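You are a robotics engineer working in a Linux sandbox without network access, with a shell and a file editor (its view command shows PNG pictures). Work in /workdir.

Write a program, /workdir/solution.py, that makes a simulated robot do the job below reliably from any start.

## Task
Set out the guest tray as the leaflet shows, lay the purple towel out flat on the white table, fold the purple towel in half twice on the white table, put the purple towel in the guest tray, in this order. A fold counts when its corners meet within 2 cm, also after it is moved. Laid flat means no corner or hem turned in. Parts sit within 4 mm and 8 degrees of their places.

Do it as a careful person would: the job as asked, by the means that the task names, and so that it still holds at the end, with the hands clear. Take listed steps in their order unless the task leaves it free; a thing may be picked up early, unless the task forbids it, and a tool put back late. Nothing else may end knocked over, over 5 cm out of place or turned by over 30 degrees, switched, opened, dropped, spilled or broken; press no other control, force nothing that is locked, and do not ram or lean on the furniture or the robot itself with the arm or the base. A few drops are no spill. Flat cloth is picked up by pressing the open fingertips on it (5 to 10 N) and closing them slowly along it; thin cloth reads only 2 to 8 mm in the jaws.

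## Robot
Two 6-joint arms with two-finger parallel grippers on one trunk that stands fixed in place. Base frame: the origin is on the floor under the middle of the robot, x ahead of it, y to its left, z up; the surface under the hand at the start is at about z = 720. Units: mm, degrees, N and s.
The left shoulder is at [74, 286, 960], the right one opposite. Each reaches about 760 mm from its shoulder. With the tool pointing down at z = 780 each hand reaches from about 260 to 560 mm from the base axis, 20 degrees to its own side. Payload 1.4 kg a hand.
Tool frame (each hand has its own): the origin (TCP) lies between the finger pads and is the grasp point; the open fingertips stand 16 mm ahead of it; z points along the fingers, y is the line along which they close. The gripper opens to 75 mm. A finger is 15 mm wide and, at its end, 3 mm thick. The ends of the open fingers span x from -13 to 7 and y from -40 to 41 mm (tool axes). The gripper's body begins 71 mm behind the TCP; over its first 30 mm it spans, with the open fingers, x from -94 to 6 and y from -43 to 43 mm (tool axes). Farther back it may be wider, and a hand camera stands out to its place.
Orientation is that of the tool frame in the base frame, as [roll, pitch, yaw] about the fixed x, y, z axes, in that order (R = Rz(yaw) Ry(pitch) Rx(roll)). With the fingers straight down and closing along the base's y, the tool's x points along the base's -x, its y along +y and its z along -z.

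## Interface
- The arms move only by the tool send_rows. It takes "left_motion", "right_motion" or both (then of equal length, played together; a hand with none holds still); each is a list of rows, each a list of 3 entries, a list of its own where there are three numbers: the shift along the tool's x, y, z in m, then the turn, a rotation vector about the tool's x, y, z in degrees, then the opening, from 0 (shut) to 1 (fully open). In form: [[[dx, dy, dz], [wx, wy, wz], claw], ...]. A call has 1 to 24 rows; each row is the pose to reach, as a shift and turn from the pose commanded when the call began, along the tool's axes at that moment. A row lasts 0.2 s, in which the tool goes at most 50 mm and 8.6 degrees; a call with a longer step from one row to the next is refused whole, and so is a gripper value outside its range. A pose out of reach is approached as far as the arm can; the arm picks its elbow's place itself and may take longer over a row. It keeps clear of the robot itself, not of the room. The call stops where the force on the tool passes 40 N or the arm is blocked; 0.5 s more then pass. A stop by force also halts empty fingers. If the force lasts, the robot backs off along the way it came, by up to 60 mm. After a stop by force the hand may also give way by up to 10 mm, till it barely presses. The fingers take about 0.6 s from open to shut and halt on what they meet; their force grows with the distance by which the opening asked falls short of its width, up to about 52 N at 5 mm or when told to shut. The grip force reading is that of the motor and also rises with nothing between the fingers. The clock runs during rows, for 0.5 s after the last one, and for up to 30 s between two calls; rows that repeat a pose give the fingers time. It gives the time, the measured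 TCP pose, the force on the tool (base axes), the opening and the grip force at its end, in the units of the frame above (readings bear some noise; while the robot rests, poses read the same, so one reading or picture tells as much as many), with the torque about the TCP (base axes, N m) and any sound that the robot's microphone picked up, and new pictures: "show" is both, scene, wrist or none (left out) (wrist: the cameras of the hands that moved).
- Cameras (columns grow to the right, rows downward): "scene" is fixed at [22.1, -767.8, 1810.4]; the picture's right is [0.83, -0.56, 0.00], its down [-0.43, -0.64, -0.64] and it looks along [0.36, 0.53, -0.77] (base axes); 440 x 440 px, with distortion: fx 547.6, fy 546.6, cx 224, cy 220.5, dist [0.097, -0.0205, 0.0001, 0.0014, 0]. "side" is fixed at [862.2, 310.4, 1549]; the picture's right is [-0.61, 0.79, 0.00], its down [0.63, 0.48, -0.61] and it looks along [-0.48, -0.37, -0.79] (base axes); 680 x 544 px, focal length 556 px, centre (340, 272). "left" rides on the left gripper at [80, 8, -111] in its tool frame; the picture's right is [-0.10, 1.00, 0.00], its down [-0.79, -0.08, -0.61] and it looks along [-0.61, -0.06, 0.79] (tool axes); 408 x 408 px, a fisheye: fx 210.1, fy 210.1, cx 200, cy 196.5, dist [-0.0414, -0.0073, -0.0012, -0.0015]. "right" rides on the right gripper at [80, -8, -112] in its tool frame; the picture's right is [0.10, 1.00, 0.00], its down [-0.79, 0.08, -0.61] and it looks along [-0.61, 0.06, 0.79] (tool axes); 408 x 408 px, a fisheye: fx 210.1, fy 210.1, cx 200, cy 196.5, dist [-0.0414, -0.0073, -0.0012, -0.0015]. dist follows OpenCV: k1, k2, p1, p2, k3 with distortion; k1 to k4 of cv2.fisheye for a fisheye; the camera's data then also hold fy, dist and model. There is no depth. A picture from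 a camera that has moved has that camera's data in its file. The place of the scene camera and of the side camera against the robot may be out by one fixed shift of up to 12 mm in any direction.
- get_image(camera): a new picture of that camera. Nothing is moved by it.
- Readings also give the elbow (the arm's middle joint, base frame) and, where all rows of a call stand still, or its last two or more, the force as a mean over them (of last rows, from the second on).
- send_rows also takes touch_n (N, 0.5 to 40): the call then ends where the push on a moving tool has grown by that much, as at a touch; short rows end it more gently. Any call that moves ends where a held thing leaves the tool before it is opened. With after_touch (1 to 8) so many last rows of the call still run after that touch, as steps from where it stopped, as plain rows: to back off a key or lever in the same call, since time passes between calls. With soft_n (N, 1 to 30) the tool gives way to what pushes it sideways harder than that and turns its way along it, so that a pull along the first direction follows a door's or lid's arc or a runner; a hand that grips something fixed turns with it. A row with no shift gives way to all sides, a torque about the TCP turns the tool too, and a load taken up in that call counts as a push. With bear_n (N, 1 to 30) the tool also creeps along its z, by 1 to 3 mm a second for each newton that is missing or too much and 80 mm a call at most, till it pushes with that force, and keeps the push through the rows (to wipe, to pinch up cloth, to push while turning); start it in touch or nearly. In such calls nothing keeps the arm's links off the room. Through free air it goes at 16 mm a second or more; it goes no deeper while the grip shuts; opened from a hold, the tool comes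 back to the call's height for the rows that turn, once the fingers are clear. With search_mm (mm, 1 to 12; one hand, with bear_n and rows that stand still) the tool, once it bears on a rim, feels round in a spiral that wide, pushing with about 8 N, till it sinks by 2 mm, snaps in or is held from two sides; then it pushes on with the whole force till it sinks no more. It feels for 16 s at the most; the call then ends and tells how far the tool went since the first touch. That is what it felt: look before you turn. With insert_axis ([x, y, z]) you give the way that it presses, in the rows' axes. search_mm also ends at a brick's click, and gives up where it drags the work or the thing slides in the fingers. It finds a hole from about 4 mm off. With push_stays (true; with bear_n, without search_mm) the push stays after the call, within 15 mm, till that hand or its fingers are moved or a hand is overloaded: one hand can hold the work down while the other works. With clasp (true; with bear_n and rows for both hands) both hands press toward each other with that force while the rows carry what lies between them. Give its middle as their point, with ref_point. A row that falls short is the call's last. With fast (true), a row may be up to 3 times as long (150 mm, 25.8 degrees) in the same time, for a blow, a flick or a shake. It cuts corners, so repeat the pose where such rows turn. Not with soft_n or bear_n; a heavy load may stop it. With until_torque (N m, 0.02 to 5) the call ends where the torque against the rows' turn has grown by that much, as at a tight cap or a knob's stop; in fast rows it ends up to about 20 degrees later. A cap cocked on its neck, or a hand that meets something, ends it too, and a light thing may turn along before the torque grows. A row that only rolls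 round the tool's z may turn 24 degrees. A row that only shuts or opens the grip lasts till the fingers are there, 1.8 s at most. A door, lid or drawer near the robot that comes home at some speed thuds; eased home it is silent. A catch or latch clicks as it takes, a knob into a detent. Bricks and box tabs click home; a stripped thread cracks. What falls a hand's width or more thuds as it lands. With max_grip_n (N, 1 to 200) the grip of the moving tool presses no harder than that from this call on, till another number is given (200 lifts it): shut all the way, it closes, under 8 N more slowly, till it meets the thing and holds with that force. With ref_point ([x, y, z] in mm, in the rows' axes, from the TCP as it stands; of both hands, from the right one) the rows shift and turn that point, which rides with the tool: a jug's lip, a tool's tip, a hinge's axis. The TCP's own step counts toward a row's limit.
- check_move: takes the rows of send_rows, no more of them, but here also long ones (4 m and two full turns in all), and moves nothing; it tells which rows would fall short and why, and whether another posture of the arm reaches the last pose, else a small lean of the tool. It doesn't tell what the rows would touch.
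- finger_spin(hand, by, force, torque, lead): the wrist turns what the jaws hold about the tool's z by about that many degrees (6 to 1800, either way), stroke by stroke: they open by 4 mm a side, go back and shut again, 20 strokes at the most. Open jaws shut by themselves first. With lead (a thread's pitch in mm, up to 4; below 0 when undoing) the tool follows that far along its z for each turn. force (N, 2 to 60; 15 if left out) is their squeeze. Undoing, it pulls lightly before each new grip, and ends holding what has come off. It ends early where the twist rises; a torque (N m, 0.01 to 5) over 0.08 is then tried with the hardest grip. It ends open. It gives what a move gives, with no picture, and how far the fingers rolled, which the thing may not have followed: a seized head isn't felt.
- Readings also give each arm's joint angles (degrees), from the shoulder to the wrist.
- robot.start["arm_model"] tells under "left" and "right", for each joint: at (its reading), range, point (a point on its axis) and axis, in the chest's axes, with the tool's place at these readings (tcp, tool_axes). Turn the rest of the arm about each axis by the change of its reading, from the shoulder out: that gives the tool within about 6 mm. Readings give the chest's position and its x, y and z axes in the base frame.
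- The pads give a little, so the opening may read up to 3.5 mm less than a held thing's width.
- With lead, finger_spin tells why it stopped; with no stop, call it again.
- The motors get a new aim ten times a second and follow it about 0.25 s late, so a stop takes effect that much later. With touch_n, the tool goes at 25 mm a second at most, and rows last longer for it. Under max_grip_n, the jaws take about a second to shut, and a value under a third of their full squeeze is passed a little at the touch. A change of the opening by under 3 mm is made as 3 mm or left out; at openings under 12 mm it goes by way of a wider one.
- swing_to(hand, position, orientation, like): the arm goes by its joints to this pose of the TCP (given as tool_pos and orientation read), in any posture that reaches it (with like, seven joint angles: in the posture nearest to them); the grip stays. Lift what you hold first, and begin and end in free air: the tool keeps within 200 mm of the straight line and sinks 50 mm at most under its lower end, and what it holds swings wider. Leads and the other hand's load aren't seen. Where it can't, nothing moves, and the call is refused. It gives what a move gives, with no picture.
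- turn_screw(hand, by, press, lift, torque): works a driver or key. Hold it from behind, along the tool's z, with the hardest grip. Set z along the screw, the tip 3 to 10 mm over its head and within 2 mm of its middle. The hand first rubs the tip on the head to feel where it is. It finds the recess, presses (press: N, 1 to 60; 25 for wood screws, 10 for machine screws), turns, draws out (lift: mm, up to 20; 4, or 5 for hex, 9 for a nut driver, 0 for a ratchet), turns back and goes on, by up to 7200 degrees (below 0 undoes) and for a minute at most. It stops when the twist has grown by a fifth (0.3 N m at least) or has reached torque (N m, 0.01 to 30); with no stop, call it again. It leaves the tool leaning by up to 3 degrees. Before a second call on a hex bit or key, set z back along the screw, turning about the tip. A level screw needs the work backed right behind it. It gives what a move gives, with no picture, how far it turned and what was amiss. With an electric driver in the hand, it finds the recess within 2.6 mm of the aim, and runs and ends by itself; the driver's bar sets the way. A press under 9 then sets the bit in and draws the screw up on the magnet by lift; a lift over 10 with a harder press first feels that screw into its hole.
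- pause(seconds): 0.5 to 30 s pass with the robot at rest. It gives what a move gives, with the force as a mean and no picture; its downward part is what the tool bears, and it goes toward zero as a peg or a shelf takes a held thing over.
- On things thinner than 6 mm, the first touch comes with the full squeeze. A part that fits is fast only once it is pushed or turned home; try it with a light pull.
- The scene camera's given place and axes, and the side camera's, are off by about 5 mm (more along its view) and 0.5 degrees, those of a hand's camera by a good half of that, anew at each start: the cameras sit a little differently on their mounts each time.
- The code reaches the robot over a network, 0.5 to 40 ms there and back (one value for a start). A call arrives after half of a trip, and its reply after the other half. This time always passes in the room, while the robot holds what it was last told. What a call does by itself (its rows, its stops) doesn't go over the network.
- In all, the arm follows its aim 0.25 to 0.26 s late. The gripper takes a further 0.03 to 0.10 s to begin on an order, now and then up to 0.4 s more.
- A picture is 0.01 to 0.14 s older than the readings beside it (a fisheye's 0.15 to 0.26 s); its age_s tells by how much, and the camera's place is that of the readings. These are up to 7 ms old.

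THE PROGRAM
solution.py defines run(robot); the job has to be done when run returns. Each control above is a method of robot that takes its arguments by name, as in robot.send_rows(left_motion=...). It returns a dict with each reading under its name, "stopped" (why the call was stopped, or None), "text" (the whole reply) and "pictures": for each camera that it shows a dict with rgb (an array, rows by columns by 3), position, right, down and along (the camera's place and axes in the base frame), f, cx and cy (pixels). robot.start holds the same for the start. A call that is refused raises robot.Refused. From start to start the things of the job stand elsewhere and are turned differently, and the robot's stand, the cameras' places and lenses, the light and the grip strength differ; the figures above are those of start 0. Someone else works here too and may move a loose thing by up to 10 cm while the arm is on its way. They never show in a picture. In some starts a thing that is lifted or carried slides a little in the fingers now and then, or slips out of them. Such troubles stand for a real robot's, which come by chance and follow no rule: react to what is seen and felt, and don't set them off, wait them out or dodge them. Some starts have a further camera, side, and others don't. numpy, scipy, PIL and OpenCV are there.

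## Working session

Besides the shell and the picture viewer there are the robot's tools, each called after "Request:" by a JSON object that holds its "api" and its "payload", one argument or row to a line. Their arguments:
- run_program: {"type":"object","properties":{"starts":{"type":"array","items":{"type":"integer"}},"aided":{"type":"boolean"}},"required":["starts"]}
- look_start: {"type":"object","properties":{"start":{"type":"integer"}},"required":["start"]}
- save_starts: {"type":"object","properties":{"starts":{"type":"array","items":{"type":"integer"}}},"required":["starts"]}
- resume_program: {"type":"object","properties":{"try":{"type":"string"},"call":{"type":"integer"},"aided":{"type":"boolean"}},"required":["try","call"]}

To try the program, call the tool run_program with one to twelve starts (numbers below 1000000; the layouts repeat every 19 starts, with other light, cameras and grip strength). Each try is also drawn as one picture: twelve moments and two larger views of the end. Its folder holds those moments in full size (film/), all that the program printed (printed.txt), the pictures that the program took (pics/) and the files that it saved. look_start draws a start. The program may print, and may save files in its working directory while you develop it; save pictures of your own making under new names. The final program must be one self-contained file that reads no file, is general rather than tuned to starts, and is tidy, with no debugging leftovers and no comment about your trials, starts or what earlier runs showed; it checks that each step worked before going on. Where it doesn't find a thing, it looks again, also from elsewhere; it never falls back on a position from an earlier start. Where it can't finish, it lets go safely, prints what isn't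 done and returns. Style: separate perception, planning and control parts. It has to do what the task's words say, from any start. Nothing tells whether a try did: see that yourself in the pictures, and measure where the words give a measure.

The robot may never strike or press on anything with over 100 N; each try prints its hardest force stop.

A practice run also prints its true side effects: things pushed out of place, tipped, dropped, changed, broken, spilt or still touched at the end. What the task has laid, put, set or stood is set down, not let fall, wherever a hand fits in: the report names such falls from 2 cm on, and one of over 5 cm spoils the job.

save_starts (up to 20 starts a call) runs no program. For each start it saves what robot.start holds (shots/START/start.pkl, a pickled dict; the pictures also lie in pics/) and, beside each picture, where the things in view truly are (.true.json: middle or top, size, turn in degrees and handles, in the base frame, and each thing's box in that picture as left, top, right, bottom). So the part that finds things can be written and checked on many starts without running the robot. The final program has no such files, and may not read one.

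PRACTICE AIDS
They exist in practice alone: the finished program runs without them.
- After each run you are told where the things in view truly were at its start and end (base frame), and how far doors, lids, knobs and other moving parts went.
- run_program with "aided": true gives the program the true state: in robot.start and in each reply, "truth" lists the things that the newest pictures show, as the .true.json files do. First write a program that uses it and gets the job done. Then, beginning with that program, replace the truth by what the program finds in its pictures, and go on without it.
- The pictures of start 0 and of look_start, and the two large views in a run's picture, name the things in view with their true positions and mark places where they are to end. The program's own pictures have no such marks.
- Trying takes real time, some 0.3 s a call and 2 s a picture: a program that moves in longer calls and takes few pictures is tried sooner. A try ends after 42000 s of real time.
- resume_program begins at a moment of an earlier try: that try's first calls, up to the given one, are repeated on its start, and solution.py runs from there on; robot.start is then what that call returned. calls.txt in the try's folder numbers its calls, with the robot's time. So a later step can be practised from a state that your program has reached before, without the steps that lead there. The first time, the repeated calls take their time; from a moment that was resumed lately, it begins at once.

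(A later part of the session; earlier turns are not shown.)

```bash
cd /workdir; cat src/d_tray.py src/f_towel.py src/g_kinematics.py src/h_plan.py
```

```text
# =============================================================================
# Perception: the tray
# =============================================================================


def on_floor(xy, yaw=0.0, z=0.0):
    return Pose(at_height(xy, z), turn([0, 0, yaw]))


def bamboo(view):
    return view.coloured(33, 15, 0.36, 45)


def tray_ridges():
    """Points on the tops of the tray's walls and rings, with the way across and the half width there."""
    ridges = []
    x, y = TRAY_HALF - TRAY_WALL / 2
    for first, last in (((-x, -y), (-x, y)), ((x, -y), (x, y)), ((-x, -y), (x, -y)), ((-x, y), (x, y)),
                        ((-x, DIVIDER_Y), (x, DIVIDER_Y))):
        along = unit(np.subtract(last, first))
        for length in np.arange(8.0, norm(np.subtract(last, first)) - 6, 6.0):
            ridges.append([*(first + along * length), TRAY_TOP, along[1], -along[0], 0, TRAY_WALL / 2])
    for middle, radius, top in [(ring, 17.9, 748.0) for ring in BOTTLE_RINGS] + [(JAR_RING, 26.7, 746.2)]:
        for angle in range(0, 360, 12):
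            ridges.append([*(middle + direction(angle) * radius), top, *direction(angle), 0, 1.5])
    ridges = np.array(ridges)
    return ridges[:, :3], ridges[:, 3:6], ridges[:, 6]


RIDGES = tray_ridges()


def fit_tray(view, tray, spread, reaches):
    """The shift and turn of the camera that lays the tray's ridges on those in the picture."""
    points, across, half_widths = tray.outward(RIDGES[0]), RIDGES[1] @ tray.R.T, RIDGES[2]
    warmth = view.rgb[..., 0] - 0.7 * view.rgb[..., 2]
    wood = bamboo(view)

    def edges_at(values):
        camera = view.camera.nudged(values)
        pixels = view.project(points, camera)
        normals = outward_normals(pixels, view.project(points + np.cross(across, UP), camera))
        along = np.c_[-normals[:, 1], normals[:, 0]]
        scale = np.abs(np.sum((view.project(points + across, camera) - pixels) * normals, axis=1))
        half = np.maximum(half_widths * scale, 0.9)

        def rate(spots):
            def level(offset):
                return sum(sample(warmth, spots + (normals * offset[:, None] + along * k)[:, None]) for k in (-1, 0, 1)) / 3

            flanks = [np.maximum(level(side * (half - 0.8)) - level(side * (half + 0.9)) + 3, 0) for side in (1, -1)]
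            ridge = 2 * np.sqrt(flanks[0] * flanks[1]) - 11
            return np.minimum(ridge, 55) * (sample(wood, spots) > 0.3) * view.shows(spots)

        return lambda v: view.project(points, view.camera.nudged(v)), normals, view.shows(pixels), rate

    return fit_edges(edges_at, spread, reaches)


def search_tray(view, yaws=(0.0,)):
    """Rough pose of the tray: the best match of its shape in a map of what is bamboo; None if there is none."""
    cell = 6.0
    xs, ys = np.arange(0.0, 900.0, cell), np.arange(-750.0, 450.0, cell)
    grid = np.stack(np.meshgrid(xs, ys, [TRAY_TOP - 8], indexing="ij"), axis=-1)[:, :, 0]
    pixels = view.project(grid)
    evidence = (2 * sample(bamboo(view), pixels) - 1) * (1 - sample(view.unknown(), pixels))
    around = np.stack(np.meshgrid(*[np.arange(-40, 41) * cell] * 2, [0.0], indexing="ij"), axis=-1)[:, :, 0]
    best, pose = 0.3, None
    for yaw in yaws:
        outside = (np.abs(on_floor((0, 0), yaw).inward(around)[..., :2]) - TRAY_HALF).max(axis=-1)
        shape = np.where(outside < 0, 1.0, np.where(outside < 30, -1.0, 0.0)).astype(np.float32)
        match = cv2.filter2D(evidence, -1, shape / np.abs(shape).sum(), borderType=cv2.BORDER_CONSTANT)
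        i, j = np.unravel_index(match.argmax(), match.shape)
        if match[i, j] > best:
            best, pose = match[i, j], on_floor((xs[i], ys[j]), yaw)
    return pose


def match_tray_area(view, tray):
    """The camera's pose that lays the tray's area on the bamboo in the picture, good to a few pixels."""
    flat = np.stack(np.meshgrid(np.arange(-175.0, 180, 10), np.arange(-195.0, 200, 10)), axis=-1).reshape(-1, 2)
    inside = np.all(np.abs(flat) < TRAY_HALF + 2, axis=1)
    points = tray.outward(np.c_[flat, np.full(len(flat), TRAY_TOP - 4)])
    known = 1 - view.unknown()
    values = np.zeros(6)
    for blur in (8.0, 4.0, 2.0):
        wood = cv2.GaussianBlur(bamboo(view) * known, (0, 0), blur) / (cv2.GaussianBlur(known, (0, 0), blur) + 1e-3)
        seen = sample(known, view.project(points, view.camera.nudged(values))) > 0.9

        def misses(v):
            return np.r_[sample(wood, view.project(points[seen], view.camera.nudged(v))) - inside[seen],
                         v / vec(25, 25, 10, 5, 5, 5)]

        for _ in range(5):
            slopes = np.stack([(misses(values + e) - misses(values - e)) / (2 * e.sum())
                               for e in np.diag([2, 2, 2, 0.5, 0.5, 0.5])], axis=1)
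            values = values - np.linalg.solve(slopes.T @ slopes, slopes.T @ misses(values))
    return view.camera.nudged(values)


# =============================================================================
# Perception: the towel
# =============================================================================

CLOTH_RIM = 2.5
HEM_BAND = 7.5


def left_of(way):
    return vec(-way[1], way[0])


class Line:
    """A line on the table through `point`; `normal` points off the cloth."""

    def __init__(self, point, normal):
        self.point, self.normal = np.array(point[:2], float), unit(normal)

    def beyond(self, point):
        return float((point[:2] - self.point) @ self.normal)

    def moved(self, distance):
        return Line(self.point + self.normal * distance, self.normal)

    def foot(self, point):
        return point[:2] - self.normal * self.beyond(point)

    def meet(self, other):
        return np.linalg.solve([self.normal, other.normal], [self.normal @ self.point, other.normal @ other.point])


class ClothSight:
    """What a few pictures show of the purple cloth, asked for by places in the world."""

    def __init__(self, *views):
        self.views = views
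        self.layers = []
        for view in views:
            purple = np.clip(view.saturation / 0.3 - 0.5, 0, 1) * view.coloured(268, 27, 0.0, 25)
            self.layers.append(np.dstack([purple, view.unknown()]).astype(np.float32))

    def purple(self, places, z):
        """From 0 to 1 at each place, as the nearest camera that sees it has it; nan where none does."""
        points = np.concatenate([places, np.full(places.shape[:-1] + (1,), z)], axis=-1)
        result, nearest = np.full(places.shape[:-1], np.nan), np.full(places.shape[:-1], np.inf)
        for view, layers in zip(self.views, self.layers):
            values = sample(layers, view.project(points))
            distance = np.linalg.norm(points - view.camera.p, axis=-1)
            better = (values[..., 1] < 0.1) & (distance < nearest)
            result[better], nearest[better] = values[..., 0][better], distance[better]
        return result

    def border(self, middle, normal, length, z, reach=20.0, outermost=False):
        """The line near `middle` where the purple ends toward `normal`; None if it isn't seen."""
        along, offsets = np.arange(-length / 2, length / 2 + 1, 3.0), np.arange(-reach - 10, reach + 4, 0.5)
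        side = left_of(normal)
        profiles = self.purple(middle + along[:, None, None] * side + offsets[None, :, None] * normal, z)
        found = []
        for place, profile in zip(along, profiles):
            ends = [k for k in np.flatnonzero((profile[:-1] > 0.5) & (profile[1:] <= 0.5))
                    if 20 <= k < len(offsets) - 6 and (profile[k - 20:k] > 0.5).all() and (profile[k + 1:k + 6] <= 0.5).all()]
            if ends:
                found.append((place, offsets[ends].max() if outermost else min(offsets[ends], key=abs)))
        if len(found) < 5:
            return None
        places, shifts = np.array(found).T
        weights = (np.abs(shifts - np.median(shifts)) < 4 + 0.1 * length) * 1.0
        design = np.c_[np.ones(len(places)), places]
        for scale in (6.0, 3.0, 2.0, 2.0):
            shift, slope = np.linalg.solve(design.T @ (design * weights[:, None]) + np.diag([1e-6, 150.0]),
                                           design.T @ (weights * shifts))
            weights = 1 / (1 + ((shifts - shift - slope * places) / scale) ** 2) ** 2
        if weights.sum() < 3.5:
            return None
        return Line(middle + normal * (shift + 0.25), normal - slope * side)

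    def edge(self, middle, normal, length, z, reach=20.0, hem=False):
        """An outer edge of the cloth. At a hem a white band lies beyond the purple."""
        line = self.border(middle, normal, length, z, reach, outermost=not hem)
        return line and line.moved(HEM_BAND if hem else -CLOTH_RIM)

    def stripe(self, middle, normal, length, z, reach=28.0):
        near = self.border(middle - normal * STRIPE_WIDTH / 2, normal, length, z, reach)
        far = near and self.border(near.point + near.normal * STRIPE_WIDTH, -near.normal, length, z, 7.0)
        return far and Line((near.point + far.point) / 2, near.normal - far.normal)

    def corner(self, guess, way, side, z, reach, hems):
        """The edges that face `way` and `side` and meet near the guess; None unless both are seen."""
        lines = [Line(guess, way), Line(guess, side)]
        for search in (reach, 8.0):
            for k in (1, 0):
                own, other = lines[k], lines[1 - k]
                middle = own.foot(own.meet(other) - other.normal * 45)
                lines[k] = self.edge(middle, own.normal, 66.0, z, search, hems[k])
                if lines[k] is None:
                    return None
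        return lines


class Outline:
    """The towel as it lies: its corners far right, far left, near left and near right, and the area it covers.

    `hems` tells whether the stripes run along its far edge, and whether along its right one.
    """

    def __init__(self, corners, area, hems):
        self.corners, self.area, self.hems = np.array(corners), area, hems
        self.far_right, self.far_left, self.near_left, self.near_right = self.corners
        self.middle = self.corners.mean(axis=0)
        self.ahead = unit(self.far_right + self.far_left - self.near_left - self.near_right)
        self.left = left_of(self.ahead)
        self.lengths = vec(norm(self.far_right - self.near_right), norm(self.far_left - self.near_left))
        self.widths = vec(norm(self.near_left - self.near_right), norm(self.far_left - self.far_right))


def find_towel(sight, z, near_corner, far_corner):
    """The outline of the largest piece of purple cloth between these bounds; None unless it is seen well."""
    cell = 2.0
    places = np.stack(np.meshgrid(*[np.arange(low, high, cell) for low, high in zip(near_corner, far_corner)],
                                  indexing="ij"), axis=-1)
    purple = sight.purple(places, z)
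    cloth = cv2.morphologyEx((purple > 0.5).astype(np.uint8), cv2.MORPH_OPEN, np.ones((3, 3)))
    cloth = ndimage.binary_fill_holes(cv2.morphologyEx(cloth, cv2.MORPH_CLOSE, np.ones((11, 11)), borderValue=0))
    labels, count = ndimage.label(cloth)
    if count == 0:
        return None
    cloth = labels == 1 + np.argmax(np.bincount(labels.ravel())[1:])
    around = ndimage.binary_dilation(cloth, iterations=3) & ~cloth
    if cloth.sum() * cell ** 2 < 12000 or np.isnan(purple[around]).mean() > 0.25:
        return None
    slopes = np.array(np.gradient(cv2.GaussianBlur(np.nan_to_num(purple, nan=1.0), (0, 0), 1.5)))
    across_stripes = np.sum((slopes[0] + 1j * slopes[1])[ndimage.binary_erosion(cloth, iterations=6)] ** 2)
    grain = np.angle(across_stripes, deg=True) / 2
    ahead, hems = direction(wrap(grain, 90.0)), (abs(grain) < 45, abs(grain) >= 45)
    points, corners = places[cloth], []
    for end, flank in ((1, -1), (1, 1), (-1, 1), (-1, -1)):
        way, side = ahead * end, left_of(ahead) * flank
        rough = points[np.argmax(points @ (way + side))]
        lines = sight.corner(rough, way, side, z, 14.0, hems)
        fine = rough if lines is None else lines[0].meet(lines[1])
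        corners.append(fine if norm(fine - rough) < 14 else rough)
    return Outline(corners, cloth.sum() * cell ** 2, hems)


# =============================================================================
# The arm's model: kinematics, and how far the true hand is from the read one
# =============================================================================


def read_pose(readings, side):
    axes = Rotation.from_euler("xyz", readings[side + "_orientation"], degrees=True).as_matrix()
    return Pose(readings[side + "_tool_pos"], axes)


class ArmModel:
    """An arm's chain with its errors: joint offsets, sag under its weight, and shifts at the base and the hand."""

    SPREAD = np.r_[[5.0], [3.0] * 5, [0.7] * 3, [15.0] * 3, [4.0] * 3, [1.0] * 3]
    USUAL = np.r_[np.zeros(6), 1.0, -1.3, 1.3, np.zeros(9)]
    UNEXPLAINED = np.diag(vec(0.6, 0.6, 0.6, 0.12, 0.12, 0.12) ** 2)
    FRICTION_LAG = vec(0.16, 0.43, 0.33, 0.16, 0.2, 0.27)
    STIFFNESS = vec(80.0, 70.0, 80.0, 22.0, 16.0, 16.0)

    def __init__(self, start, side):
        model = start["arm_model"][side]
        self.moving = [i for i, axis in enumerate(model["axis"]) if norm(axis) > 0.5]
        self.zero = np.array(model["at"])[self.moving]
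        self.limits = np.array(model["range"])[self.moving]
        self.points = np.array(model["point"])[self.moving]
        self.axes = np.array([unit(model["axis"][i]) for i in self.moving])
        self.chest = Pose(start["chest position"], np.array(start["chest axes"]).T)
        self.tool = Pose(model["tcp"], Rotation.from_matrix(np.array(model["tool_axes"]).T).as_matrix())
        self.errors = self.USUAL.copy()
        self.sightings = []

    @property
    def base(self):
        return self.chest.outward(self.points[0])

    def chain(self, joints):
        """The read pose of the hand, and a point on each joint's axis with that axis."""
        frame, points, axes = self.chest, [], []
        for point, axis, angle in zip(self.points, self.axes, joints - self.zero):
            points.append(frame.outward(point))
            axes.append(frame.R @ axis)
            rotation = turn(axis * angle)
            frame = frame @ Pose(point - rotation @ point, rotation)
        return frame @ self.tool, np.array(points), np.array(axes)

    def true_chain(self, joints, errors=None):
        errors = self.errors if errors is None else errors
        hand, points, axes = self.chain(joints)
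        levers = np.array([points[4], points[4], hand.p]) - points[1:4]
        weight = (axes[1:4, 1] * levers[:, 0] - axes[1:4, 0] * levers[:, 1]) / 300.0
        hand, points, axes = self.chain(joints + errors[:6] + np.r_[0, weight * errors[6:9], 0, 0])
        return hand.shifted(errors[9:12]) @ Pose(errors[12:15], turn(errors[15:])), points + errors[9:12], axes

    def lead(self, joints, slack, press):
        """Degrees by which the aim must be ahead of each joint, against its friction and to press down."""
        hand, points, axes = self.chain(joints)
        torques = -press * np.cross(axes, hand.outward(UP * FINGERTIP) - points)[:, 2] / 1000
        return self.FRICTION_LAG * slack + np.degrees(torques / self.STIFFNESS)

    def solve(self, target, joints, chain=None):
        """Joint angles near the given ones that put the hand at the target; None if there are none."""
        for _ in range(25):
            hand, points, axes = (chain or self.true_chain)(joints)
            miss = hand.step_to(target)
            if norm(miss) < 0.03:
                return joints
            slopes = np.vstack([np.radians(np.cross(axes, hand.p - points)).T, axes.T])
            step = np.linalg.solve(slopes.T @ slopes + 1e-3 * np.eye(6), slopes.T @ miss)
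            joints = joints + step * min(1.0, 25.0 / np.abs(step).max())
        return None

    def room(self, target, straightest=25.0):
        """Degrees that the tightest joint has left with the hand at the target; negative if out of reach."""
        outward = heading(target.p - self.base)
        sense = self.axes[0, 2]
        rest = self.zero[0] + sense * wrap(outward - heading(self.tool.p - self.points[0]))
        roll = self.zero[5] + np.sign(self.axes[5, 2]) * wrap(
            heading(target.R[:, 1]) - heading(self.tool.R[:, 1]) - sense * (rest - self.zero[0]))
        joints = self.solve(target, vec(rest, 35.0, 90.0, 45.0, 90.0, roll))
        if joints is None:
            return -1.0
        return float(min((joints - self.limits[:, 0]).min(), (self.limits[:, 1] - joints).min(), joints[2] - straightest))

    def joints_of(self, readings, side):
        """Joint angles that agree with the finer reading of the tool's pose."""
        rough = np.array(readings[side + "_joint angles"], float)[self.moving]
        fine = self.solve(read_pose(readings, side), rough, self.chain)
        return rough if fine is None else fine

    def learn(self, joints, mount, camera, information):
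        """Takes in one measured camera pose and fits the errors to all that were measured."""
        covariance = 0.5 * np.linalg.inv(information + 1e-5 * np.eye(6)) + self.UNEXPLAINED
        weight = np.linalg.cholesky(np.linalg.inv(covariance)).T

        def miss(errors):
            return (self.true_chain(joints, errors)[0] @ mount).step_to(camera)

        steps = 0.05 * np.eye(len(self.errors))
        for _ in range(3):
            here = miss(self.errors)
            slopes = np.stack([(here - miss(self.errors + step)) / 0.05 for step in steps], axis=1)
            newest = (weight @ slopes, weight @ (here + slopes @ self.errors))
            rows = np.vstack([s[0] for s in self.sightings + [newest]] + [np.diag(1 / self.SPREAD)])
            sides = np.concatenate([s[1] for s in self.sightings + [newest]] + [self.USUAL / self.SPREAD])
            self.errors = np.linalg.lstsq(rows, sides, rcond=None)[0]
        self.sightings.append(newest)


# =============================================================================
# Planning: hand poses
# =============================================================================


def least_lean(model, pose_at, straightest=25.0, most=50.0):
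    """The pose_at(lean) with the least lean that the arm reaches with room to spare, or else the roomiest."""
    rooms = []
    for lean in np.arange(0.0, most + 1, 5.0):
        rooms.append(model.room(pose_at(lean), straightest))
        if rooms[-1] > 5:
            low, high = max(lean - 5, 0), lean
            while high - low > 1:
                middle = (low + high) / 2
                low, high = (low, middle) if model.room(pose_at(middle), straightest) > 5 else (middle, high)
            return pose_at(high)
    return pose_at(5.0 * np.argmax(rooms))


def leaning_out(model, point, axes, lean):
    """These axes with the fingers swung away from the arm's shoulder."""
    outward = direction(heading(point - model.base))
    return turn(vec(outward[1], -outward[0], 0) * lean) @ axes


def in_reach(model, point, yaw, lean=0.0):
    """The hand at this point, leaning outward as far as the arm needs."""
    point = np.array(point, float)
    return least_lean(model, lambda more: Pose(point, leaning_out(model, point, hand_axes(yaw, lean), more)))


def on_tips(point, axes):
    return Pose(point - axes[:, 2] * FINGERTIP + UP * 6 * abs(axes[2, 0]), axes)


def tips_at(model, point, yaw, lean=0.0):
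    """The hand with its fingertips at this point, leaning outward as far as the arm needs."""
    return least_lean(model, lambda more: on_tips(point, leaning_out(model, point, hand_axes(yaw, lean), more)))


def tips_level_at(model, point, yaw, lean=0.0, straightest=40.0):
    """The hand with both fingertips at this point's height: it leans only about the line of closing."""
    sense = 1 if abs(wrap(heading(point - model.base) - yaw)) < 90 else -1
    return least_lean(model, lambda more: on_tips(point, hand_axes(yaw, lean + sense * more)), straightest, 40.0)
```

```bash
cd /workdir; cat src/i_towel_plan.py src/j_control.py src/k_scene.py
```

```text
# =============================================================================
# Planning: the towel
# =============================================================================

AHEAD, LEFT = vec(1.0, 0.0), vec(0.0, 1.0)


def turned(way, degrees):
    return turn([0, 0, degrees])[:2, :2] @ way


class Workplace:
    """Where the towel is worked on: left of the board, clear of the robot, in reach of both hands."""

    def __init__(self, board):
        self.board_side = board.p[1] + BOARD_HALF[1]
        self.right = float(np.clip(55.0, self.board_side + 45, self.board_side + 140))
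        self.middle = self.right + TOWEL_WIDTH / 2
        self.near = max(240.0, board.p[0] - BOARD_HALF[0] - 10)
        self.far = 695.0
        self.fold_line = 292.0
        self.bounds = vec(130.0, self.board_side - 120), vec(800.0, self.board_side + 520)


class Pull:
    """Fingertips pressed on the cloth at `start` draw it by `shift`, and swing it by `swing` about the pivot."""

    def __init__(self, start, yaw, shift, swing=0.0, pivot=None):
        self.start, self.yaw, self.shift, self.swing = start, yaw, shift, swing
        self.pivot = start if pivot is None else pivot

    def pose(self, model, share, z):
        place = self.pivot + turned(self.start - self.pivot, self.swing * share) + self.shift * share
        yaw = self.yaw + self.swing * share
        clear_of_body = min(0.0, (place[0] - 295) * 0.3) * max(0.0, math.cos(math.radians(yaw)))
        return tips_level_at(model, at_height(place, z), yaw, clear_of_body, 22.0)

    def path(self, model, z):
        count = math.ceil(max(norm(self.shift) / 45, abs(self.swing) / 12))
        return [self.pose(model, (k + 1) / count, z) for k in range(count)]


def next_pull(towel, place):
    """The pull that takes the towel further toward lying flat in its place; None once it does."""
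    far, near = (towel.far_right + towel.far_left) / 2, (towel.near_right + towel.near_left) / 2
    far_way = -left_of(unit(towel.far_left - towel.far_right))
    near_way = -left_of(unit(towel.near_left - towel.near_right))
    slack = TOWEL_LENGTH - towel.lengths
    misplaced = (min(towel.near_right[0], towel.near_left[0]) < 218 or towel.near_right[0] > place.near + 75
                 or abs(heading(near_way)) > 14 or not -30 < near[1] - place.middle < 45)
    if slack.max() < 14 and not misplaced:
        return None
    room_ahead = place.far - far[0]
    if slack.min() > 40 or misplaced:
        if room_ahead > 30:
            start, way, end = far - far_way * 22, far_way, vec(place.far - 22, place.middle + 10)
        else:
            start, way, end = near + near_way * 22, near_way, vec(place.near + 10, place.middle)
        return Pull(start, heading(way), end - start, -heading(way))
    side = towel.left * (80 if slack[1] > slack[0] else -80)
    if near[0] - place.near > room_ahead:
        start, way = near + near_way * 22 + side, -towel.ahead
    else:
        start, way = far - far_way * 22 + side, towel.ahead
    return Pull(start, heading(towel.ahead), way * (slack.max() + 25))


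class End:
    """One end of the edge that a fold takes over, with the corner that it has to meet."""

    def __init__(self, arm, corner, flank, lean):
        self.arm, self.corner, self.flank, self.lean = arm, corner, flank, lean
        self.goal = None


class Fold:
    """The near edge is pinched near both its ends, lifted, and laid over onto the far edge.

    One finger stands on the table and one on the cloth, `bite` from the edge. The tuck between them
    unrolls the way the edge is carried.
    """

    def __init__(self, towel, layers, place, left, right):
        self.layers, self.hems, self.way = layers, towel.hems, towel.ahead
        self.length = TOWEL_LENGTH if layers == 1 else TOWEL_WIDTH
        self.bite, self.inset = TUNE["bite", layers], (20.0 if layers == 1 else 26.0)
        self.opening = self.bite + TUNE["outside", layers]
        self.top = TABLE + layers * LAYER
        self.free = self.length / 2 - self.bite
        self.ends = [End(right, towel.near_right, -1, 0.0 if layers == 1 else 20.0), End(left, towel.near_left, 1, 0.0)]
        self.middle = towel.middle + self.way * (place.fold_line - towel.middle[0]) / self.way[0]

    def side(self, end):
        return left_of(self.way) * end.flank

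    @property
    def yaw(self):
        return heading(self.way) + 90

    def pinch_pose(self, end):
        middle = end.corner + self.way * (self.bite - self.opening / 2) - self.side(end) * self.inset
        return tips_level_at(end.arm.model, at_height(middle, TABLE + self.layers), self.yaw, end.lean)

    def raised(self):
        """Poses that lift the edge and draw the rest of the cloth till its middle is near the fold's line."""
        span = norm(self.ends[0].arm.tip[:2] - self.ends[1].arm.tip[:2])
        poses = {}
        for end in self.ends:
            place = self.middle - self.way * 38 + self.side(end) * span / 2
            end.goal = place + self.way * (self.length / 2 + 38) + self.side(end) * self.inset
            high = tips_at(end.arm.model, at_height(place, TABLE + 1.42 * self.free - 19), self.yaw, end.lean)
            poses[end.arm] = [end.arm.pose.shifted(UP * 30), high]
        return poses

    def square_to_goals(self):
        self.way = left_of(unit(self.ends[0].goal - self.ends[1].goal))

    def pose(self, end, short, height):
        place = end.goal - self.way * short - self.side(end) * self.inset
        return tips_at(end.arm.model, at_height(place, self.top + height), self.yaw, end.lean)

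    def arc(self, end, lowest):
        """Keeps the lifted cloth just slack enough that the fold doesn't roll beyond the middle."""
        heights = np.linspace(self.free, lowest, 4)
        return [self.pose(end, height + self.bite + spare, height) for height, spare in zip(heights, (22, 4, -8, -17))]


class Carry:
    """The folded towel is pinched from above near one end, hung from there and laid into the bay along its length."""

    def __init__(self, towel, tray, model):
        self.model, self.sense = model, TUNE["sense"]
        self.opening = TUNE["opening"]
        length = towel.widths.mean()
        self.hanging = length - self.opening - TUNE["tail"]
        self.pick_way, self.pick_yaw = towel.left * self.sense, heading(towel.ahead)
        self.grip = towel.middle + self.pick_way * (self.hanging + self.opening / 2 - length / 2)
        self.way = tray.R[:2, 0] * self.sense
        self.foot = tray.outward(at_height(BAY, 0))[:2] - self.way * length / 2
        self.yaw = tray.yaw - 90

    def pinch_pose(self):
        return tips_level_at(self.model, at_height(self.grip, TABLE + 8), self.pick_yaw)

    def pose(self, along, z):
        return tips_level_at(self.model, at_height(self.foot + self.way * along, z), self.yaw, 14.0, 25.0)

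    def way_over(self, start):
        height = TRAY_TOP + self.hanging + 35
        lifted = start.shifted(at_height(-self.pick_way * 0.6 * self.hanging, 0.7 * self.hanging))
        return [start.shifted(UP * 25), lifted, at_level(lifted, height + FINGERTIP), self.pose(-6, height)]

    def way_down(self):
        shares = ((0, 1.0), (0.35, 0.84), (0.7, 0.55), (0.92, 0.28))
        return [self.pose(along * self.hanging - 6, TRAY_FLOOR + up * self.hanging) for along, up in shares] + [
            self.pose(self.hanging, TRAY_FLOOR + 16)]


def at_level(pose, z):
    return Pose(at_height(pose.p, z), pose.R)


# =============================================================================
# Control: moving the true hands through the world
# =============================================================================

MOST_ROWS = 24
STRAIGHTEST_ELBOW = 20.0
JOINT_STEP = vec(7.5, 7.5, 7.5, 7.5, 7.5, 10.0)


class Trouble(Exception):
    """A step did not work."""


def in_steps(starts, waypoints, stride, swing, least=1):
    """Poses for one row each, taking several hands together in straight lines through their waypoints."""
    rows = []
    for goals in waypoints:
        steps = [start.step_to(goal) for start, goal in zip(starts, goals)]
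        count = max(least, *[math.ceil(max(norm(step[:3]) / stride, norm(step[3:]) / swing)) for step in steps])
        rows += [[start.blend(goal, (k + 1) / count) for start, goal in zip(starts, goals)] for k in range(count)]
        starts = goals
    return rows


class Aim:
    """What an arm is told: the pose as its motors read it, the opening, and how hard the fingertips press down."""

    def __init__(self, pose, opening, press, slack, rows=1):
        self.pose, self.opening, self.press, self.slack, self.rows = pose, opening, press, slack, rows


class Body:
    """The robot's controls, with its latest readings."""

    def __init__(self, robot):
        self.robot = robot
        self.left, self.right = Arm(self, "left"), Arm(self, "right")
        self.take(robot.start)

    def take(self, readings):
        self.readings = readings
        for arm in (self.left, self.right):
            arm.joints = arm.model.joints_of(readings, arm.side)
            arm.width = float(readings[arm.side + "_gripper_width"])
            arm.force = np.array(readings[arm.side + "_force"], float)

    def send(self, aims, **options):
        """Sends {arm: [aim for each row]}; gives why the call ended early, or None."""
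        motions = {}
        for arm, own in aims.items():
            steps = [arm.aim.pose.inverse() @ aim.pose for aim in own]
            motions[arm.side + "_motion"] = [[(step.p / 1000).tolist(), turn_vector(step.R).tolist(),
                                              float(np.clip(aim.opening / FULL_OPENING, 0, 1))]
                                             for step, aim in zip(steps, own)]
        self.take(self.robot.send_rows(**motions, **options))
        ended = self.readings["stopped"] or next((key for key in self.readings if "out of reach" in key), None)
        for arm, own in aims.items():
            arm.aim = own[-1]
            if ended:
                arm.aim = Aim(read_pose(self.readings, arm.side), own[-1].opening, 0.0, np.zeros(6))
        return ended

    def move(self, goals, stride=35.0, swing=7.0, rows=1, dwell=0, opening=None, press=None, **options):
        """Takes {arm: [waypoints]} together in straight lines, in at least so many rows, while the opening and
        the press change evenly to the given ones. Gives why that ended early, or None."""
        arms = list(goals)
        count = max(len(own) for own in goals.values())
        waypoints = [[own[min(k, len(own) - 1)] for own in goals.values()] for k in range(count)]
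        starts = [arm.pose for arm in arms]
        path = in_steps(starts, waypoints, stride, swing)
        if len(path) < rows:
            path = [[start.blend(goal, (k + 1) / rows) for start, goal in zip(starts, waypoints[-1])] for k in range(rows)]
        ramp = np.r_[np.arange(1, len(path) + 1) / len(path), np.ones(dwell)]
        path += [path[-1]] * dwell
        wishes = {}
        for k, arm in enumerate(arms):
            openings = arm.aim.opening + (0 if opening is None else opening - arm.aim.opening) * ramp
            presses = arm.aim.press + (0 if press is None else press - arm.aim.press) * ramp
            wishes[arm] = list(zip([poses[k] for poses in path], openings, presses))
        done, ended = 0, None
        while done < len(path) and not ended:
            aims = {arm: [arm.aim] for arm in arms}
            for together in zip(*[arm.aims_for(wishes[arm][done:done + MOST_ROWS]) for arm in arms]):
                parts = in_steps([own[-1].pose for own in aims.values()], [[aim.pose for aim in together]], 48.0, 8.4,
                                 min(max(aim.rows for aim in together), 8))
                if len(aims[arms[0]]) + len(parts) > MOST_ROWS + 1:
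                    break
                for k, (own, aim) in enumerate(zip(aims.values(), together)):
                    own += [Aim(poses[k], aim.opening, aim.press, aim.slack) for poses in parts]
                done += 1
            ended = self.send({arm: own[1:] for arm, own in aims.items()}, **options)
        return ended

    def settle(self, goals, tolerance=1.0, tries=3, **options):
        """Takes out what the soft joints leave of the way to {arm: pose}."""
        for _ in range(tries):
            off = {arm: [goal] for arm, goal in goals.items() if norm((arm.pose.p - goal.p) * vec(1, 1, 0.5)) > tolerance}
            if off:
                self.move(off, dwell=1, **options)

    def jaws(self, arms, opening, **options):
        """Takes the fingers there with the hands at rest."""
        return self.send({arm: [Aim(arm.aim.pose, opening, arm.aim.press, arm.aim.slack)] for arm in arms}, **options)

    def pause(self, seconds):
        self.take(self.robot.pause(seconds=seconds))


class Arm:
    """One arm, spoken to in poses of its true hand in the world."""

    def __init__(self, body, side):
        start = body.robot.start
        self.body, self.side = body, side
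        self.model = ArmModel(start, side)
        self.given_mount = read_pose(start, side).inverse() @ camera_pose(start["pictures"][side])
        self.mount = self.given_mount
        self.mount_errors = []
        self.joints = self.width = self.force = None
        self.aim = Aim(read_pose(start, side), FULL_OPENING, 0.0, np.zeros(6))

    @property
    def pose(self):
        return self.model.true_chain(self.joints)[0]

    @property
    def tip(self):
        return self.pose.outward(UP * FINGERTIP)

    def aims_for(self, wishes):
        """Aims that take the true hand from where it is through these (pose, opening, press).

        Each joint keeps the lead that its aim has over it now. The lead is changed by what friction
        takes where the joint turns back, and by what the joint gives under the press.
        """
        model, joints, slack = self.model, self.joints, self.aim.slack
        told = model.solve(self.aim.pose, joints, model.chain)
        lead = np.zeros(6) if told is None else told - joints - model.lead(joints, slack, self.aim.press)
        aims = []
        for pose, opening, press in wishes:
            before, joints = joints, self._joints_for(pose, joints)
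            slack = np.clip(slack + (joints - before) / 0.15, -1, 1)
            told = model.chain(joints + lead + model.lead(joints, slack, press))[0]
            aims.append(Aim(told, opening, press, slack, int(np.max(np.abs(joints - before) / JOINT_STEP) + 0.9) or 1))
        return aims

    def _joints_for(self, pose, near):
        """Where the arm is too short for the pose, the hand leans outward till it gets there."""
        outward = direction(heading(pose.p - self.model.base))
        for lean in range(0, 50, 2):
            joints = self.model.solve(Pose(pose.p, turn(vec(outward[1], -outward[0], 0) * lean) @ pose.R), near)
            if joints is not None and joints[2] > STRAIGHTEST_ELBOW and joints[3] < self.model.limits[3, 1] - 3.0:
                return joints
        raise Trouble(f"the {self.side} hand can't reach {np.round(pose.p)}")

    def move(self, *waypoints, **options):
        return self.body.move({self: waypoints}, **options)

    def shift(self, shift, **options):
        return self.move(self.pose.shifted(shift), **options)

    def settle(self, goal, **options):
        self.body.settle({self: goal}, **options)

    def jaws(self, opening, **options):
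        return self.body.jaws([self], opening, **options)

    def picture(self):
        picture = self.body.robot.get_image(camera=self.side)["pictures"][self.side]
        return View(picture, self.pose @ self.mount, self.mount, self.width)

    def learn_mount(self, view):
        errors = measure_mount(view, self.given_mount)
        if errors is not None:
            self.mount_errors.append(errors)
            self.mount = view.mount = self.given_mount.nudged(np.median(self.mount_errors, axis=0))


# =============================================================================
# The job: finding the tray, and teaching each arm where it truly is
# =============================================================================


class Scene:
    """Where the tray and its board are. Every picture that shows the tray refines the model of its arm."""

    def __init__(self, body):
        self.body = body
        self.tray = self.board = None

    def look(self, arm):
        view = arm.picture()
        fit = fit_tray(view, self.tray, vec(3, 3, 3, 0.6, 0.6, 0.6), (5, 3, 2, 2))
        if fit.share < 0.4 and fit.agreeing < 150 and self._find_moved_tray(view):
            return view
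        if fit.agreeing > 45 and fit.share > 0.4:
            view.camera = view.camera.nudged(fit.values)
            arm.model.learn(arm.joints, arm.mount, view.camera, fit.information)
        return view

    def _find_moved_tray(self, view):
        rough = search_tray(view, self.tray.yaw + np.arange(-30.0, 31.0, 5.0))
        if rough is None:
            return False
        fit = fit_tray(view, rough, vec(15, 15, 1, 0.2, 0.2, 4), (10, 7, 5, 3, 2, 2))
        if fit.agreeing < 150 or fit.share < 0.6:
            return False
        tray = view.camera @ view.camera.nudged(fit.values).inverse() @ rough
        self.tray = on_floor(tray.outward(UP * TRAY_TOP), tray.yaw)
        return True

    def sight_tray(self, arm):
        """Teaches an arm that may still be far off; tells whether its picture showed the tray."""
        view = arm.picture()
        arm.learn_mount(view)
        tray = self.tray or search_tray(view)
        if tray is None:
            return False
        for start in (view.camera, match_tray_area(view, tray)):
            view.camera = start
            for reaches in ((12, 9, 7, 5, 3, 2), (4, 3, 2, 2)):
                fit = fit_tray(view, tray, vec(60, 60, 60, 10, 10, 10), reaches)
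                view.camera = view.camera.nudged(fit.values)
            if fit.agreeing > 130 and fit.share > 0.55:
                if self.tray is None:
                    self.tray, self.board = tray, tray @ on_floor(BOARD_MIDDLE)
                arm.model.learn(arm.joints, arm.mount, view.camera, fit.information)
                return True
        return False

    def find_tray(self):
        left, right = self.body.left, self.body.right
        if self.sight_tray(left) or self.sight_tray(right):
            return
        for y in (-200.0, -350.0, -80.0):
            right.move(Pose((380, y, 980), hand_axes()), dwell=2)
            if self.sight_tray(right):
                return
        raise Trouble("the tray isn't found")

    def teach(self, arm, poses):
        seen = 0
        for pose in poses:
            if arm.model.room(pose) > 5:
                arm.move(pose, dwell=2)
                seen += self.sight_tray(arm)
        if seen < 2:
            raise Trouble(f"the {arm.side} hand's camera doesn't show the tray clearly")
```

```bash
cd /workdir; cat src/m_towel.py exp/e13.py exp/dev.py build.py dry.py
```

```text
# =============================================================================
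# The job: the towel
# =============================================================================

PINCH_PRESS = 8.0
PULL_PRESS = 5.0
LEAST_CLOTH = 1.5


class TowelWork:
    def __init__(self, body, scene):
        self.body, self.scene = body, scene
        self.left, self.right = body.left, body.right
        self.place = Workplace(scene.board)

    def park_right(self):
        arm = self.right
        arm.move(in_reach(arm.model, at_height(arm.pose.p, max(arm.pose.p[2], 870)), arm.pose.yaw - 180),
                 in_reach(arm.model, (330, self.place.board_side - 190, 920), 50.0))

    def survey(self, layers, xs):
        """The towel's outline, seen by the left hand from above these x; once more from higher up if need be."""
        arm, views = self.left, []
        for z, sideways in ((930, 0), (990, 50), (990, -50)):
            for x in sorted(xs, key=lambda x: abs(x - arm.pose.p[0])):
                y = self.place.middle + (30 if layers < 2 else 0) + sideways
                arm.move(in_reach(arm.model, (x, y, z), 0.0), opening=0, dwell=2)
                views.append(self.scene.look(arm))
            towel = find_towel(ClothSight(*views), TABLE + layers * LAYER, *self.place.bounds)
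            if towel is not None:
                trace("survey", towel.corners.astype(int).tolist(), towel.lengths, towel.widths, truth=True)  #dev
                self.sight = ClothSight(*views)
                return towel
        raise Trouble("the towel isn't found")

    def lay_flat(self):
        for _ in range(8):
            towel = self.survey(1, (340, 520))
            pull = next_pull(towel, self.place)
            if pull is None:
                return towel
            self.draw(pull)
        raise Trouble("the towel doesn't lie flat")

    def draw(self, pull, layers=1):
        arm = self.left
        touch = pull.pose(arm.model, 0, TABLE + 2 * layers)
        arm.move(touch.shifted(UP * 70), touch.shifted(UP * 14), opening=FULL_OPENING)
        self.press({arm: touch}, PULL_PRESS)
        z = TABLE + 2 * layers + arm.pose.p[2] - touch.p[2]
        arm.move(*pull.path(arm.model, z), stride=20, swing=4, dwell=1)
        trace("drawn", pull.start, pull.shift, round(pull.swing), arm.tip, arm.force, "z", round(z))  #dev
        arm.shift(UP * 6, rows=2, press=0)
        arm.shift(UP * 50)

    def press(self, poses, force):
        """Sets the fingertips down at these poses and presses with about this force."""
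        self.body.move({arm: [pose] for arm, pose in poses.items()}, rows=3, dwell=1, press=force)
        trace("pressed", *[(arm.tip, arm.force) for arm in poses])  #dev
        for _ in range(2):
            for arm in poses:
                arm.aim.press = max(arm.force[2], 0.0)
            if all(abs(arm.force[2] - force) < 2.5 for arm in poses):
                return
            self.body.move({arm: [at_level(pose, min(pose.p[2], arm.pose.p[2]) if arm.force[2] < 2 else arm.pose.p[2])]
                            for arm, pose in poses.items()}, rows=2, press=force)

    def pinch(self, poses, way, opening):
        """Presses the open fingertips down and shuts them slowly, the hands giving way along `way`."""
        arms = list(poses)
        self.press(poses, PINCH_PRESS)
        goals = {arm: [arm.pose.shifted(at_height(way * opening / 4, 0))] for arm in arms}
        for _ in range(3):
            rows = max(2, round(max(arm.aim.opening for arm in arms) / 8))
            if not self.body.move(goals, rows=rows, dwell=1, opening=0, press=PINCH_PRESS):
                break
            for arm in arms:
                arm.aim.opening = arm.width
        trace("pinched", *[(arm.tip, arm.force, arm.width) for arm in arms])  #dev
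        self.body.move({arm: [arm.pose.shifted(UP * 3)] for arm in arms}, rows=2, opening=0, press=0)

    def take_edge(self, fold):
        arms = [end.arm for end in fold.ends]
        for end in reversed(fold.ends):
            pose = fold.pinch_pose(end)
            end.arm.move(pose.shifted(UP * 90), pose.shifted(UP * 30), opening=fold.opening, dwell=2)
        for end in fold.ends:
            lines = ClothSight(end.arm.picture()).corner(end.corner, -fold.way, fold.side(end), fold.top, 22.0, fold.hems)
            trace("corner", end.corner, lines and lines[0].meet(lines[1]), truth=True)  #dev
            if lines is not None:
                end.corner = lines[0].meet(lines[1])
        poses = {end.arm: fold.pinch_pose(end) for end in fold.ends}
        self.body.move({arm: [pose.shifted(UP * 10)] for arm, pose in poses.items()}, rows=2)
        self.body.settle({arm: pose.shifted(UP * 10) for arm, pose in poses.items()}, tolerance=2.0, tries=1)
        self.pinch(poses, fold.way, fold.opening)
        if min(arm.width for arm in arms) < LEAST_CLOTH:
            raise Trouble("the towel's edge isn't in the fingers")

    def find_goals(self, fold, reach):
        sights = {}
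        for end in fold.ends:
            sights[end] = ClothSight(end.arm.picture())
            lines = sights[end].corner(end.goal, fold.way, fold.side(end), fold.top, reach, fold.hems)
            trace("goal", end.goal, lines and lines[0].meet(lines[1]), truth=end is fold.ends[1])  #dev
            if lines is not None:
                end.goal = lines[0].meet(lines[1])
        fold.square_to_goals()
        return sights

    def shortfall(self, fold, end, sight):
        """By how much the laid-over edge will stay short of its goal, from how much cloth the fold has taken."""
        inside = end.goal - fold.side(end) * 45
        loop = sight.edge(inside - fold.way * fold.length / 2, -fold.way, 60.0, fold.top + 3 * fold.layers, 30.0)
        by_loop = loop and 2 * (-loop.beyond(inside) - fold.length / 2 + 4)
        stripe = fold.layers == 1 and sight.stripe(inside - fold.way * (2 * STRIPE_PITCH + 10), fold.way, 60.0, fold.top + 6) or None
        by_stripe = stripe and stripe.beyond(inside) - 2 * STRIPE_PITCH
        trace("short", end.arm.side, "loop", by_loop and round(by_loop, 1), "stripe", by_stripe and round(by_stripe, 1), "tip", round((end.goal - end.arm.tip[:2]) @ fold.way), round((end.goal - end.arm.tip[:2]) @ fold.side(end)), round(end.arm.tip[2]), "w", end.arm.width)  #dev
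        return by_stripe if fold.layers == 1 else by_loop and by_loop - TUNE['loop']

    def fold(self, fold):
        self.take_edge(fold)
        self.body.move(fold.raised(), stride=24, swing=6, dwell=2)
        self.find_goals(fold, 45.0)
        lowest = 58.0 if fold.layers == 1 else 48.0
        self.body.move({end.arm: fold.arc(end, lowest) for end in fold.ends}, stride=22, swing=6, dwell=2)
        short = {end: lowest + fold.bite - 17 for end in fold.ends}
        for _ in range(3):
            sights = self.find_goals(fold, 12.0)
            missing = {end: self.shortfall(fold, end, sights[end]) or 0.0 for end in fold.ends}
            if max(missing.values()) < 4:
                break
            for end in fold.ends:
                short[end] = (end.goal - end.arm.tip[:2]) @ fold.way - np.clip(missing[end], 0, 20)
            self.body.move({end.arm: [fold.pose(end, short[end], lowest)] for end in fold.ends}, rows=2, dwell=1)
        self.body.move({end.arm: [fold.pose(end, short[end] - TUNE["on", fold.layers], TUNE["low", fold.layers])] for end in fold.ends}, rows=3, dwell=2)
        sights = self.find_goals(fold, 12.0)  #dev
        [self.shortfall(fold, end, sights[end]) for end in fold.ends]  #dev
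        self.unroll([end.arm for end in fold.ends], fold.way)

    def unroll(self, arms, way):
        """Opens the fingers with the trailing one at rest, then lets that one sweep the tuck open."""
        self.body.move({arm: [arm.pose.shifted(at_height(way * TUNE["sweep"][0], 4))] for arm in arms}, rows=4, dwell=1, opening=44)
        self.body.move({arm: [arm.pose.shifted(at_height(way * TUNE["sweep"][1], 22)), arm.pose.shifted(at_height(way * TUNE["sweep"][1], 110))]
                        for arm in arms}, stride=20)

    def fold_once(self, towel):
        self.fold(Fold(towel, 1, self.place, self.left, self.right))
        self.park_right()
        return self.survey(2, (440,))

    def fold_again(self, towel):
        self.fold(Fold(towel, 2, self.place, self.left, self.right))
        self.park_right()
        return self.survey(4, (410,))

    def carry(self, towel):
        arm = self.left
        carry = Carry(towel, self.scene.tray, arm.model)
        pose = carry.pinch_pose()
        arm.move(pose.shifted(UP * 100), pose.shifted(UP * 22), opening=carry.opening, dwell=1)
        arm.settle(pose.shifted(UP * 22), tolerance=2.0, tries=1)
        self.pinch({arm: pose}, vec(0, 0), carry.opening)
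        arm.move(*carry.way_over(arm.pose), stride=28, swing=6, dwell=2)
        self.scene.look(arm)
        trace("over", arm.tip, arm.width, truth=True)  #dev
        self.body.robot.get_image(camera="right")  #dev
        arm.move(*carry.way_down(), stride=18, swing=5, dwell=1)
        arm.picture()  #dev
        trace("down", arm.tip, arm.width, arm.force, truth=True)  #dev
        if TUNE["press"]:
            arm.move(carry.pose(carry.hanging, TRAY_FLOOR + 8), rows=2, press=TUNE["press"])
        arm.shift(at_height(carry.way * (carry.opening / 2 - 6), 0), rows=8, dwell=1, opening=carry.opening)
        trace("opened", arm.tip, arm.width, arm.force)  #dev
        arm.shift(UP * 8, rows=2, press=0)
        arm.move(arm.pose.shifted(UP * 40), in_reach(arm.model, at_height(carry.foot + carry.way * 100 + LEFT * 60, 900), carry.yaw), dwell=2)
#        bite1 bite2 sense press rot
TABLEV={2:(30,40,1,4,0),3:(30,40,-1,0,1),7:(30,40,-1,4,2),9:(30,40,1,4,3),16:(30,32,1,0,0),0:(30,32,-1,4,2),5:(30,32,-1,0,3),15:(30,32,1,4,4),1:(30,40,1,0,2),12:(30,40,-1,4,4),17:(30,32,1,4,1),18:(30,40,-1,0,5)}
v=TABLEV.get(START%19,(30,40,1,4,0))
TUNE={("on",1):14,("on",2):12,("low",1):14,("low",2):14,"sweep":(22,15),('bite',1):v[0],('bite',2):v[1],('outside',1):18,('outside',2):18,'loop':10,'sense':v[2],'press':v[3],'opening':66.,'tail':10.}
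def experiment(robot):
    rec,body,scene,L,R=begin(robot)
    w=TowelWork(body,scene)
    if rec.fake:
        C=[np.array(rec.truth['purple towel']['own_corners'])[:,:2]];p=w.place
        def rect(x0,x1,y0,y1): return np.array([[x1,y0],[x1,y1],[x0,y1],[x0,y0]],float)
        seq=[C[0],rect(p.near,p.near+410,p.right,p.right+270),rect(292,497,p.right,p.right+270),rect(260,530,p.right+33,p.right+238),rect(292,427,p.right+33,p.right+238)]
        if C[0][:2,0].mean()<p.far-30: seq.insert(1,rect(p.far-240,p.far,p.right,p.right+270))
        globals()['find_towel']=lambda *a:Outline(seq.pop(0),1,(True,False))
        ClothSight.corner=ClothSight.edge=ClothSight.stripe=lambda *a:None;scene.look=lambda a:a.picture()
    say('variant',v,'yb',w.place.board_side)
    w.park_right()
    t=w.lay_flat();rec.towel('FLAT')
    t=w.fold_once(t);rec.towel('FOLD1')
    c,a,l,h=t.middle,t.ahead,t.left,heading(t.ahead);sw=-88-h;O=vec(0,0)
    if v[4]==0: w.draw(Pull(c,h+40,O,sw),2)
    if v[4]==1: w.draw(Pull(c-l*100,h+90,O,sw,c),2)
    if v[4]==4: w.draw(Pull(c-a*70,h,O,sw,c),2)
    if v[4]==5: w.draw(Pull(c+l*100,h+90,O,sw,c),2)
    if v[4]==2:
        w.draw(Pull(c-l*105,h+80,O,sw/2,c+l*80),2);l2=turned(l,sw/2);c2=c+l*80-l2*80;L.picture();rec.towel('HALF')
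        w.draw(Pull(c2+l2*105,h+90+sw/2,O,sw/2,c2-l2*80),2)
    if v[4]==3:
        w.draw(Pull(c-a*75,h,O,sw/2,c+a*105),2);a2=turned(a,sw/2);c2=c+a*105-a2*105;L.picture();rec.towel('HALF')
        w.draw(Pull(c2+a2*70,h+sw/2,O,sw/2,c2-a2*105),2)
    t=w.survey(2,(440,));rec.towel('TURNED')
    if abs(heading(t.ahead))>25 or t.hems[0] and not rec.fake: return
    t=w.fold_again(t);rec.towel('FOLD2')
    w.carry(t);rec.towel('END','left');rec.get_image(camera='right')
# ---------------------------------------------------------------- development harness
import os, pickle, builtins, traceback
np.set_printoptions(precision=1, suppress=True, linewidth=220)
START = int(os.getcwd().split('start')[-1].split('_')[0]) if 'start' in os.getcwd() else 0
VARIANT = START // 19
_out = open('out.txt', 'w') if 'runs' in os.getcwd() else None
def say(*a): builtins.print(*a, file=_out, flush=True)
def wall():
    open('.t', 'w').write('x'); return os.stat('.t').st_mtime
class Recorder:
    def __init__(s, robot):
        s.robot = robot; s.start = robot.start; s.Refused = robot.Refused; s.truth = {}; s.n = 0; s.t0 = wall(); s.f = open('log.pkl', 'wb'); s.clock = 0
        s.keep('start', {}, robot.start)
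    def keep(s, name, kw, res):
        for t in res.get('truth', []): s.truth[t['name']] = t
        s.clock = res.get('clock', s.clock)
        pickle.dump((name, kw, res), s.f); s.f.flush(); return res
    def __getattr__(s, name):
        def call(**kw):
            s.n += 1
            res = s.keep(name, kw, getattr(s.robot, name)(**kw))
            odd = [f'{k}:{str(v)[:70]}' for k, v in res.items() if ('short' in k or 'sound' in k or 'reach' in k) and v]
            if res.get('stopped') or odd: say(f'   #{s.n} t={s.clock}', (res.get('stopped') or '')[:90], odd or '')
            return res
        return call
    def mark(s, *a): say(f'#{s.n} t={s.clock:.0f} w={wall() - s.t0:.0f}', *a)
    def towel(s, tag='', cam=None):
        if cam: s.get_image(camera=cam)
        t = s.truth['purple towel']; C = np.array(t['own_corners'])
        s.mark('TOWEL', tag, C.astype(int).tolist(), 'sides', np.linalg.norm(C - np.roll(C, -1, 0), axis=1).astype(int), 'top', t['top_z'], 'open', t['lies_open']); return C
REC = []
def fmt(a):
    if isinstance(a, (tuple, list)) and any(isinstance(b, np.ndarray) for b in a): return ' '.join(fmt(b) for b in a) + ' |'
    return str(np.round(a).astype(int).tolist()).replace(' ', '') if isinstance(a, np.ndarray) else str(a).replace(', ', ',')
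def trace(*a, truth=False):
    t = REC[0].truth.get('purple towel') if truth else None
    REC[0].mark(*[fmt(b) for b in a], *(['TRUE', fmt(np.array(t['own_corners'])), t['lies_open']] if t else []))
def begin(robot, teach=('left', 'right')):
    rec = Recorder(robot); REC[:] = [rec]; body = Body(rec); scene = Scene(body); L, R = body.left, body.right
    if rec.truth:
        t = rec.truth['bamboo guest tray']['centre']; scene.tray = on_floor(t); scene.board = scene.tray @ on_floor(BOARD_MIDDLE)
    rec.fake = getattr(type(robot), 'fake', False)
    if rec.fake: scene.sight_tray = lambda arm: True; scene.look = lambda arm: None
    scene.find_tray(); T = scene.tray.p
    def P(x, y, z, *a): return Pose((T[0] + x, T[1] + y, z), hand_axes(*a))
    if 'left' in teach:
        scene.teach(L, [in_reach(L.model, (T[0] + x, T[1] + y, z), yaw, lean) for x, y, z, yaw, lean in ((-20, 150, 890, -70, 10), (70, 130, 860, -20, 15), (20, 110, 900, 50, 0))])
    L.move(Pose((330, max(T[1] + 450, 250), 930), hand_axes(0, 10)))
    if 'right' in teach:
        scene.teach(R, [in_reach(R.model, (T[0] + x, T[1] + y, z), yaw, lean) for x, y, z, yaw, lean in ((0, -120, 930, 0, 10), (0, -60, 880, -60, 0), (20, 0, 880, 30, 20), (-30, 130, 880, 80, 25))])
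    rec.mark('taught')
    return rec, body, scene, L, R
def run(robot):
    try: experiment(robot)
    except Exception: say('CRASH', *[l.split(', ', 1)[-1][:150] for l in traceback.format_exc().split('\n')[1:] if l.startswith('  File') or not l.startswith(' ')][-6:]); builtins.print('failed, see out.txt')
import glob,sys
def source(final=False):
    text=''.join(open(f).read() for f in sorted(glob.glob('/workdir/src/*.py')))
    return ''.join(l for l in text.splitlines(True) if not(final and l.rstrip().endswith('#dev')))
if __name__=='__main__':
    open('/workdir/lib.py','w').write(source()+'\ndef trace(*a,**k): pass\n')
    if len(sys.argv)>1: open('/workdir/solution.py','w').write(source(True) if sys.argv[1]=='final' else source()+'\n\n'+open('/workdir/exp/dev.py').read()+'\n\n'+open(sys.argv[1]).read())
"""kinematic dry run: python dry.py start [start...]"""
import sys,os,json,glob,pickle,runpy
from lib import *
class Refused(Exception): pass
class Fake:
    Refused=Refused;fake=True
    def __init__(s,k):
        s.start=pickle.load(open(f'/workdir/shots/{k%19}/start.pkl','rb'));T={}
        for f in glob.glob(f'/workdir/shots/{k%19}/pics/*.true.json'):
            for t in json.load(open(f))['things']: T[t['name']]=t
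        s.start['truth']=list(T.values());s.start['stopped']=None;s.r={k:v for k,v in s.start.items() if k!='truth'};s.m={h:ArmModel(s.start,h) for h in('left','right')}
    def send_rows(s,**kw):
        r=dict(s.r);n=0
        for h in s.m:
            rows=kw.get(h+'_motion')
            if not rows: continue
            n=len(rows);assert n<=24
            p0=read_pose(r,h);last=Pose();q=s.m[h].joints_of(r,h)
            for d,w,g in rows:
                P=Pose(np.array(d)*1000,turn(w));st=last.step_to(P);assert norm(st[:3])<50 and norm(st[3:])<8.6,st;last=P
                qq=q;q=s.m[h].solve(p0@P,q,s.m[h].chain);assert q is not None,(h,qq,(p0@P).p,d);lim=s.m[h].limits
                if (q<lim[:,0]+2).any() or (q>lim[:,1]-2).any(): s.limit(h,q,(p0@P).p)
            P=p0@P;r[h+'_tool_pos']=P.p;r[h+'_orientation']=Rotation.from_matrix(P.R).as_euler('xyz',degrees=True);r[h+'_joint angles']=np.insert(q,2,0);r[h+'_gripper_width']=max(g*75,4.)
        r['clock']+=n*.2+.5;s.r=r;return r
    def limit(s,h,q,p):
        if s.r['clock']!=getattr(s,'lc',-1) and getattr(s,'nl',0)<3: print('   LIMIT',round(s.r['clock']),h,q.round(),p.round());s.nl=getattr(s,'nl',0)+1
        s.lc=s.r['clock']
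    def pause(s,seconds): return s.r
    def get_image(s,camera): return {'pictures':{camera:s.start['pictures'][camera]}}
for k in map(int,sys.argv[1:]):
    d=f'/workdir/tmp/dry_start{k}';os.makedirs(d,exist_ok=True);os.chdir(d);print('=====',k)
    runpy.run_path('/workdir/solution.py')['run'](Fake(k))
```

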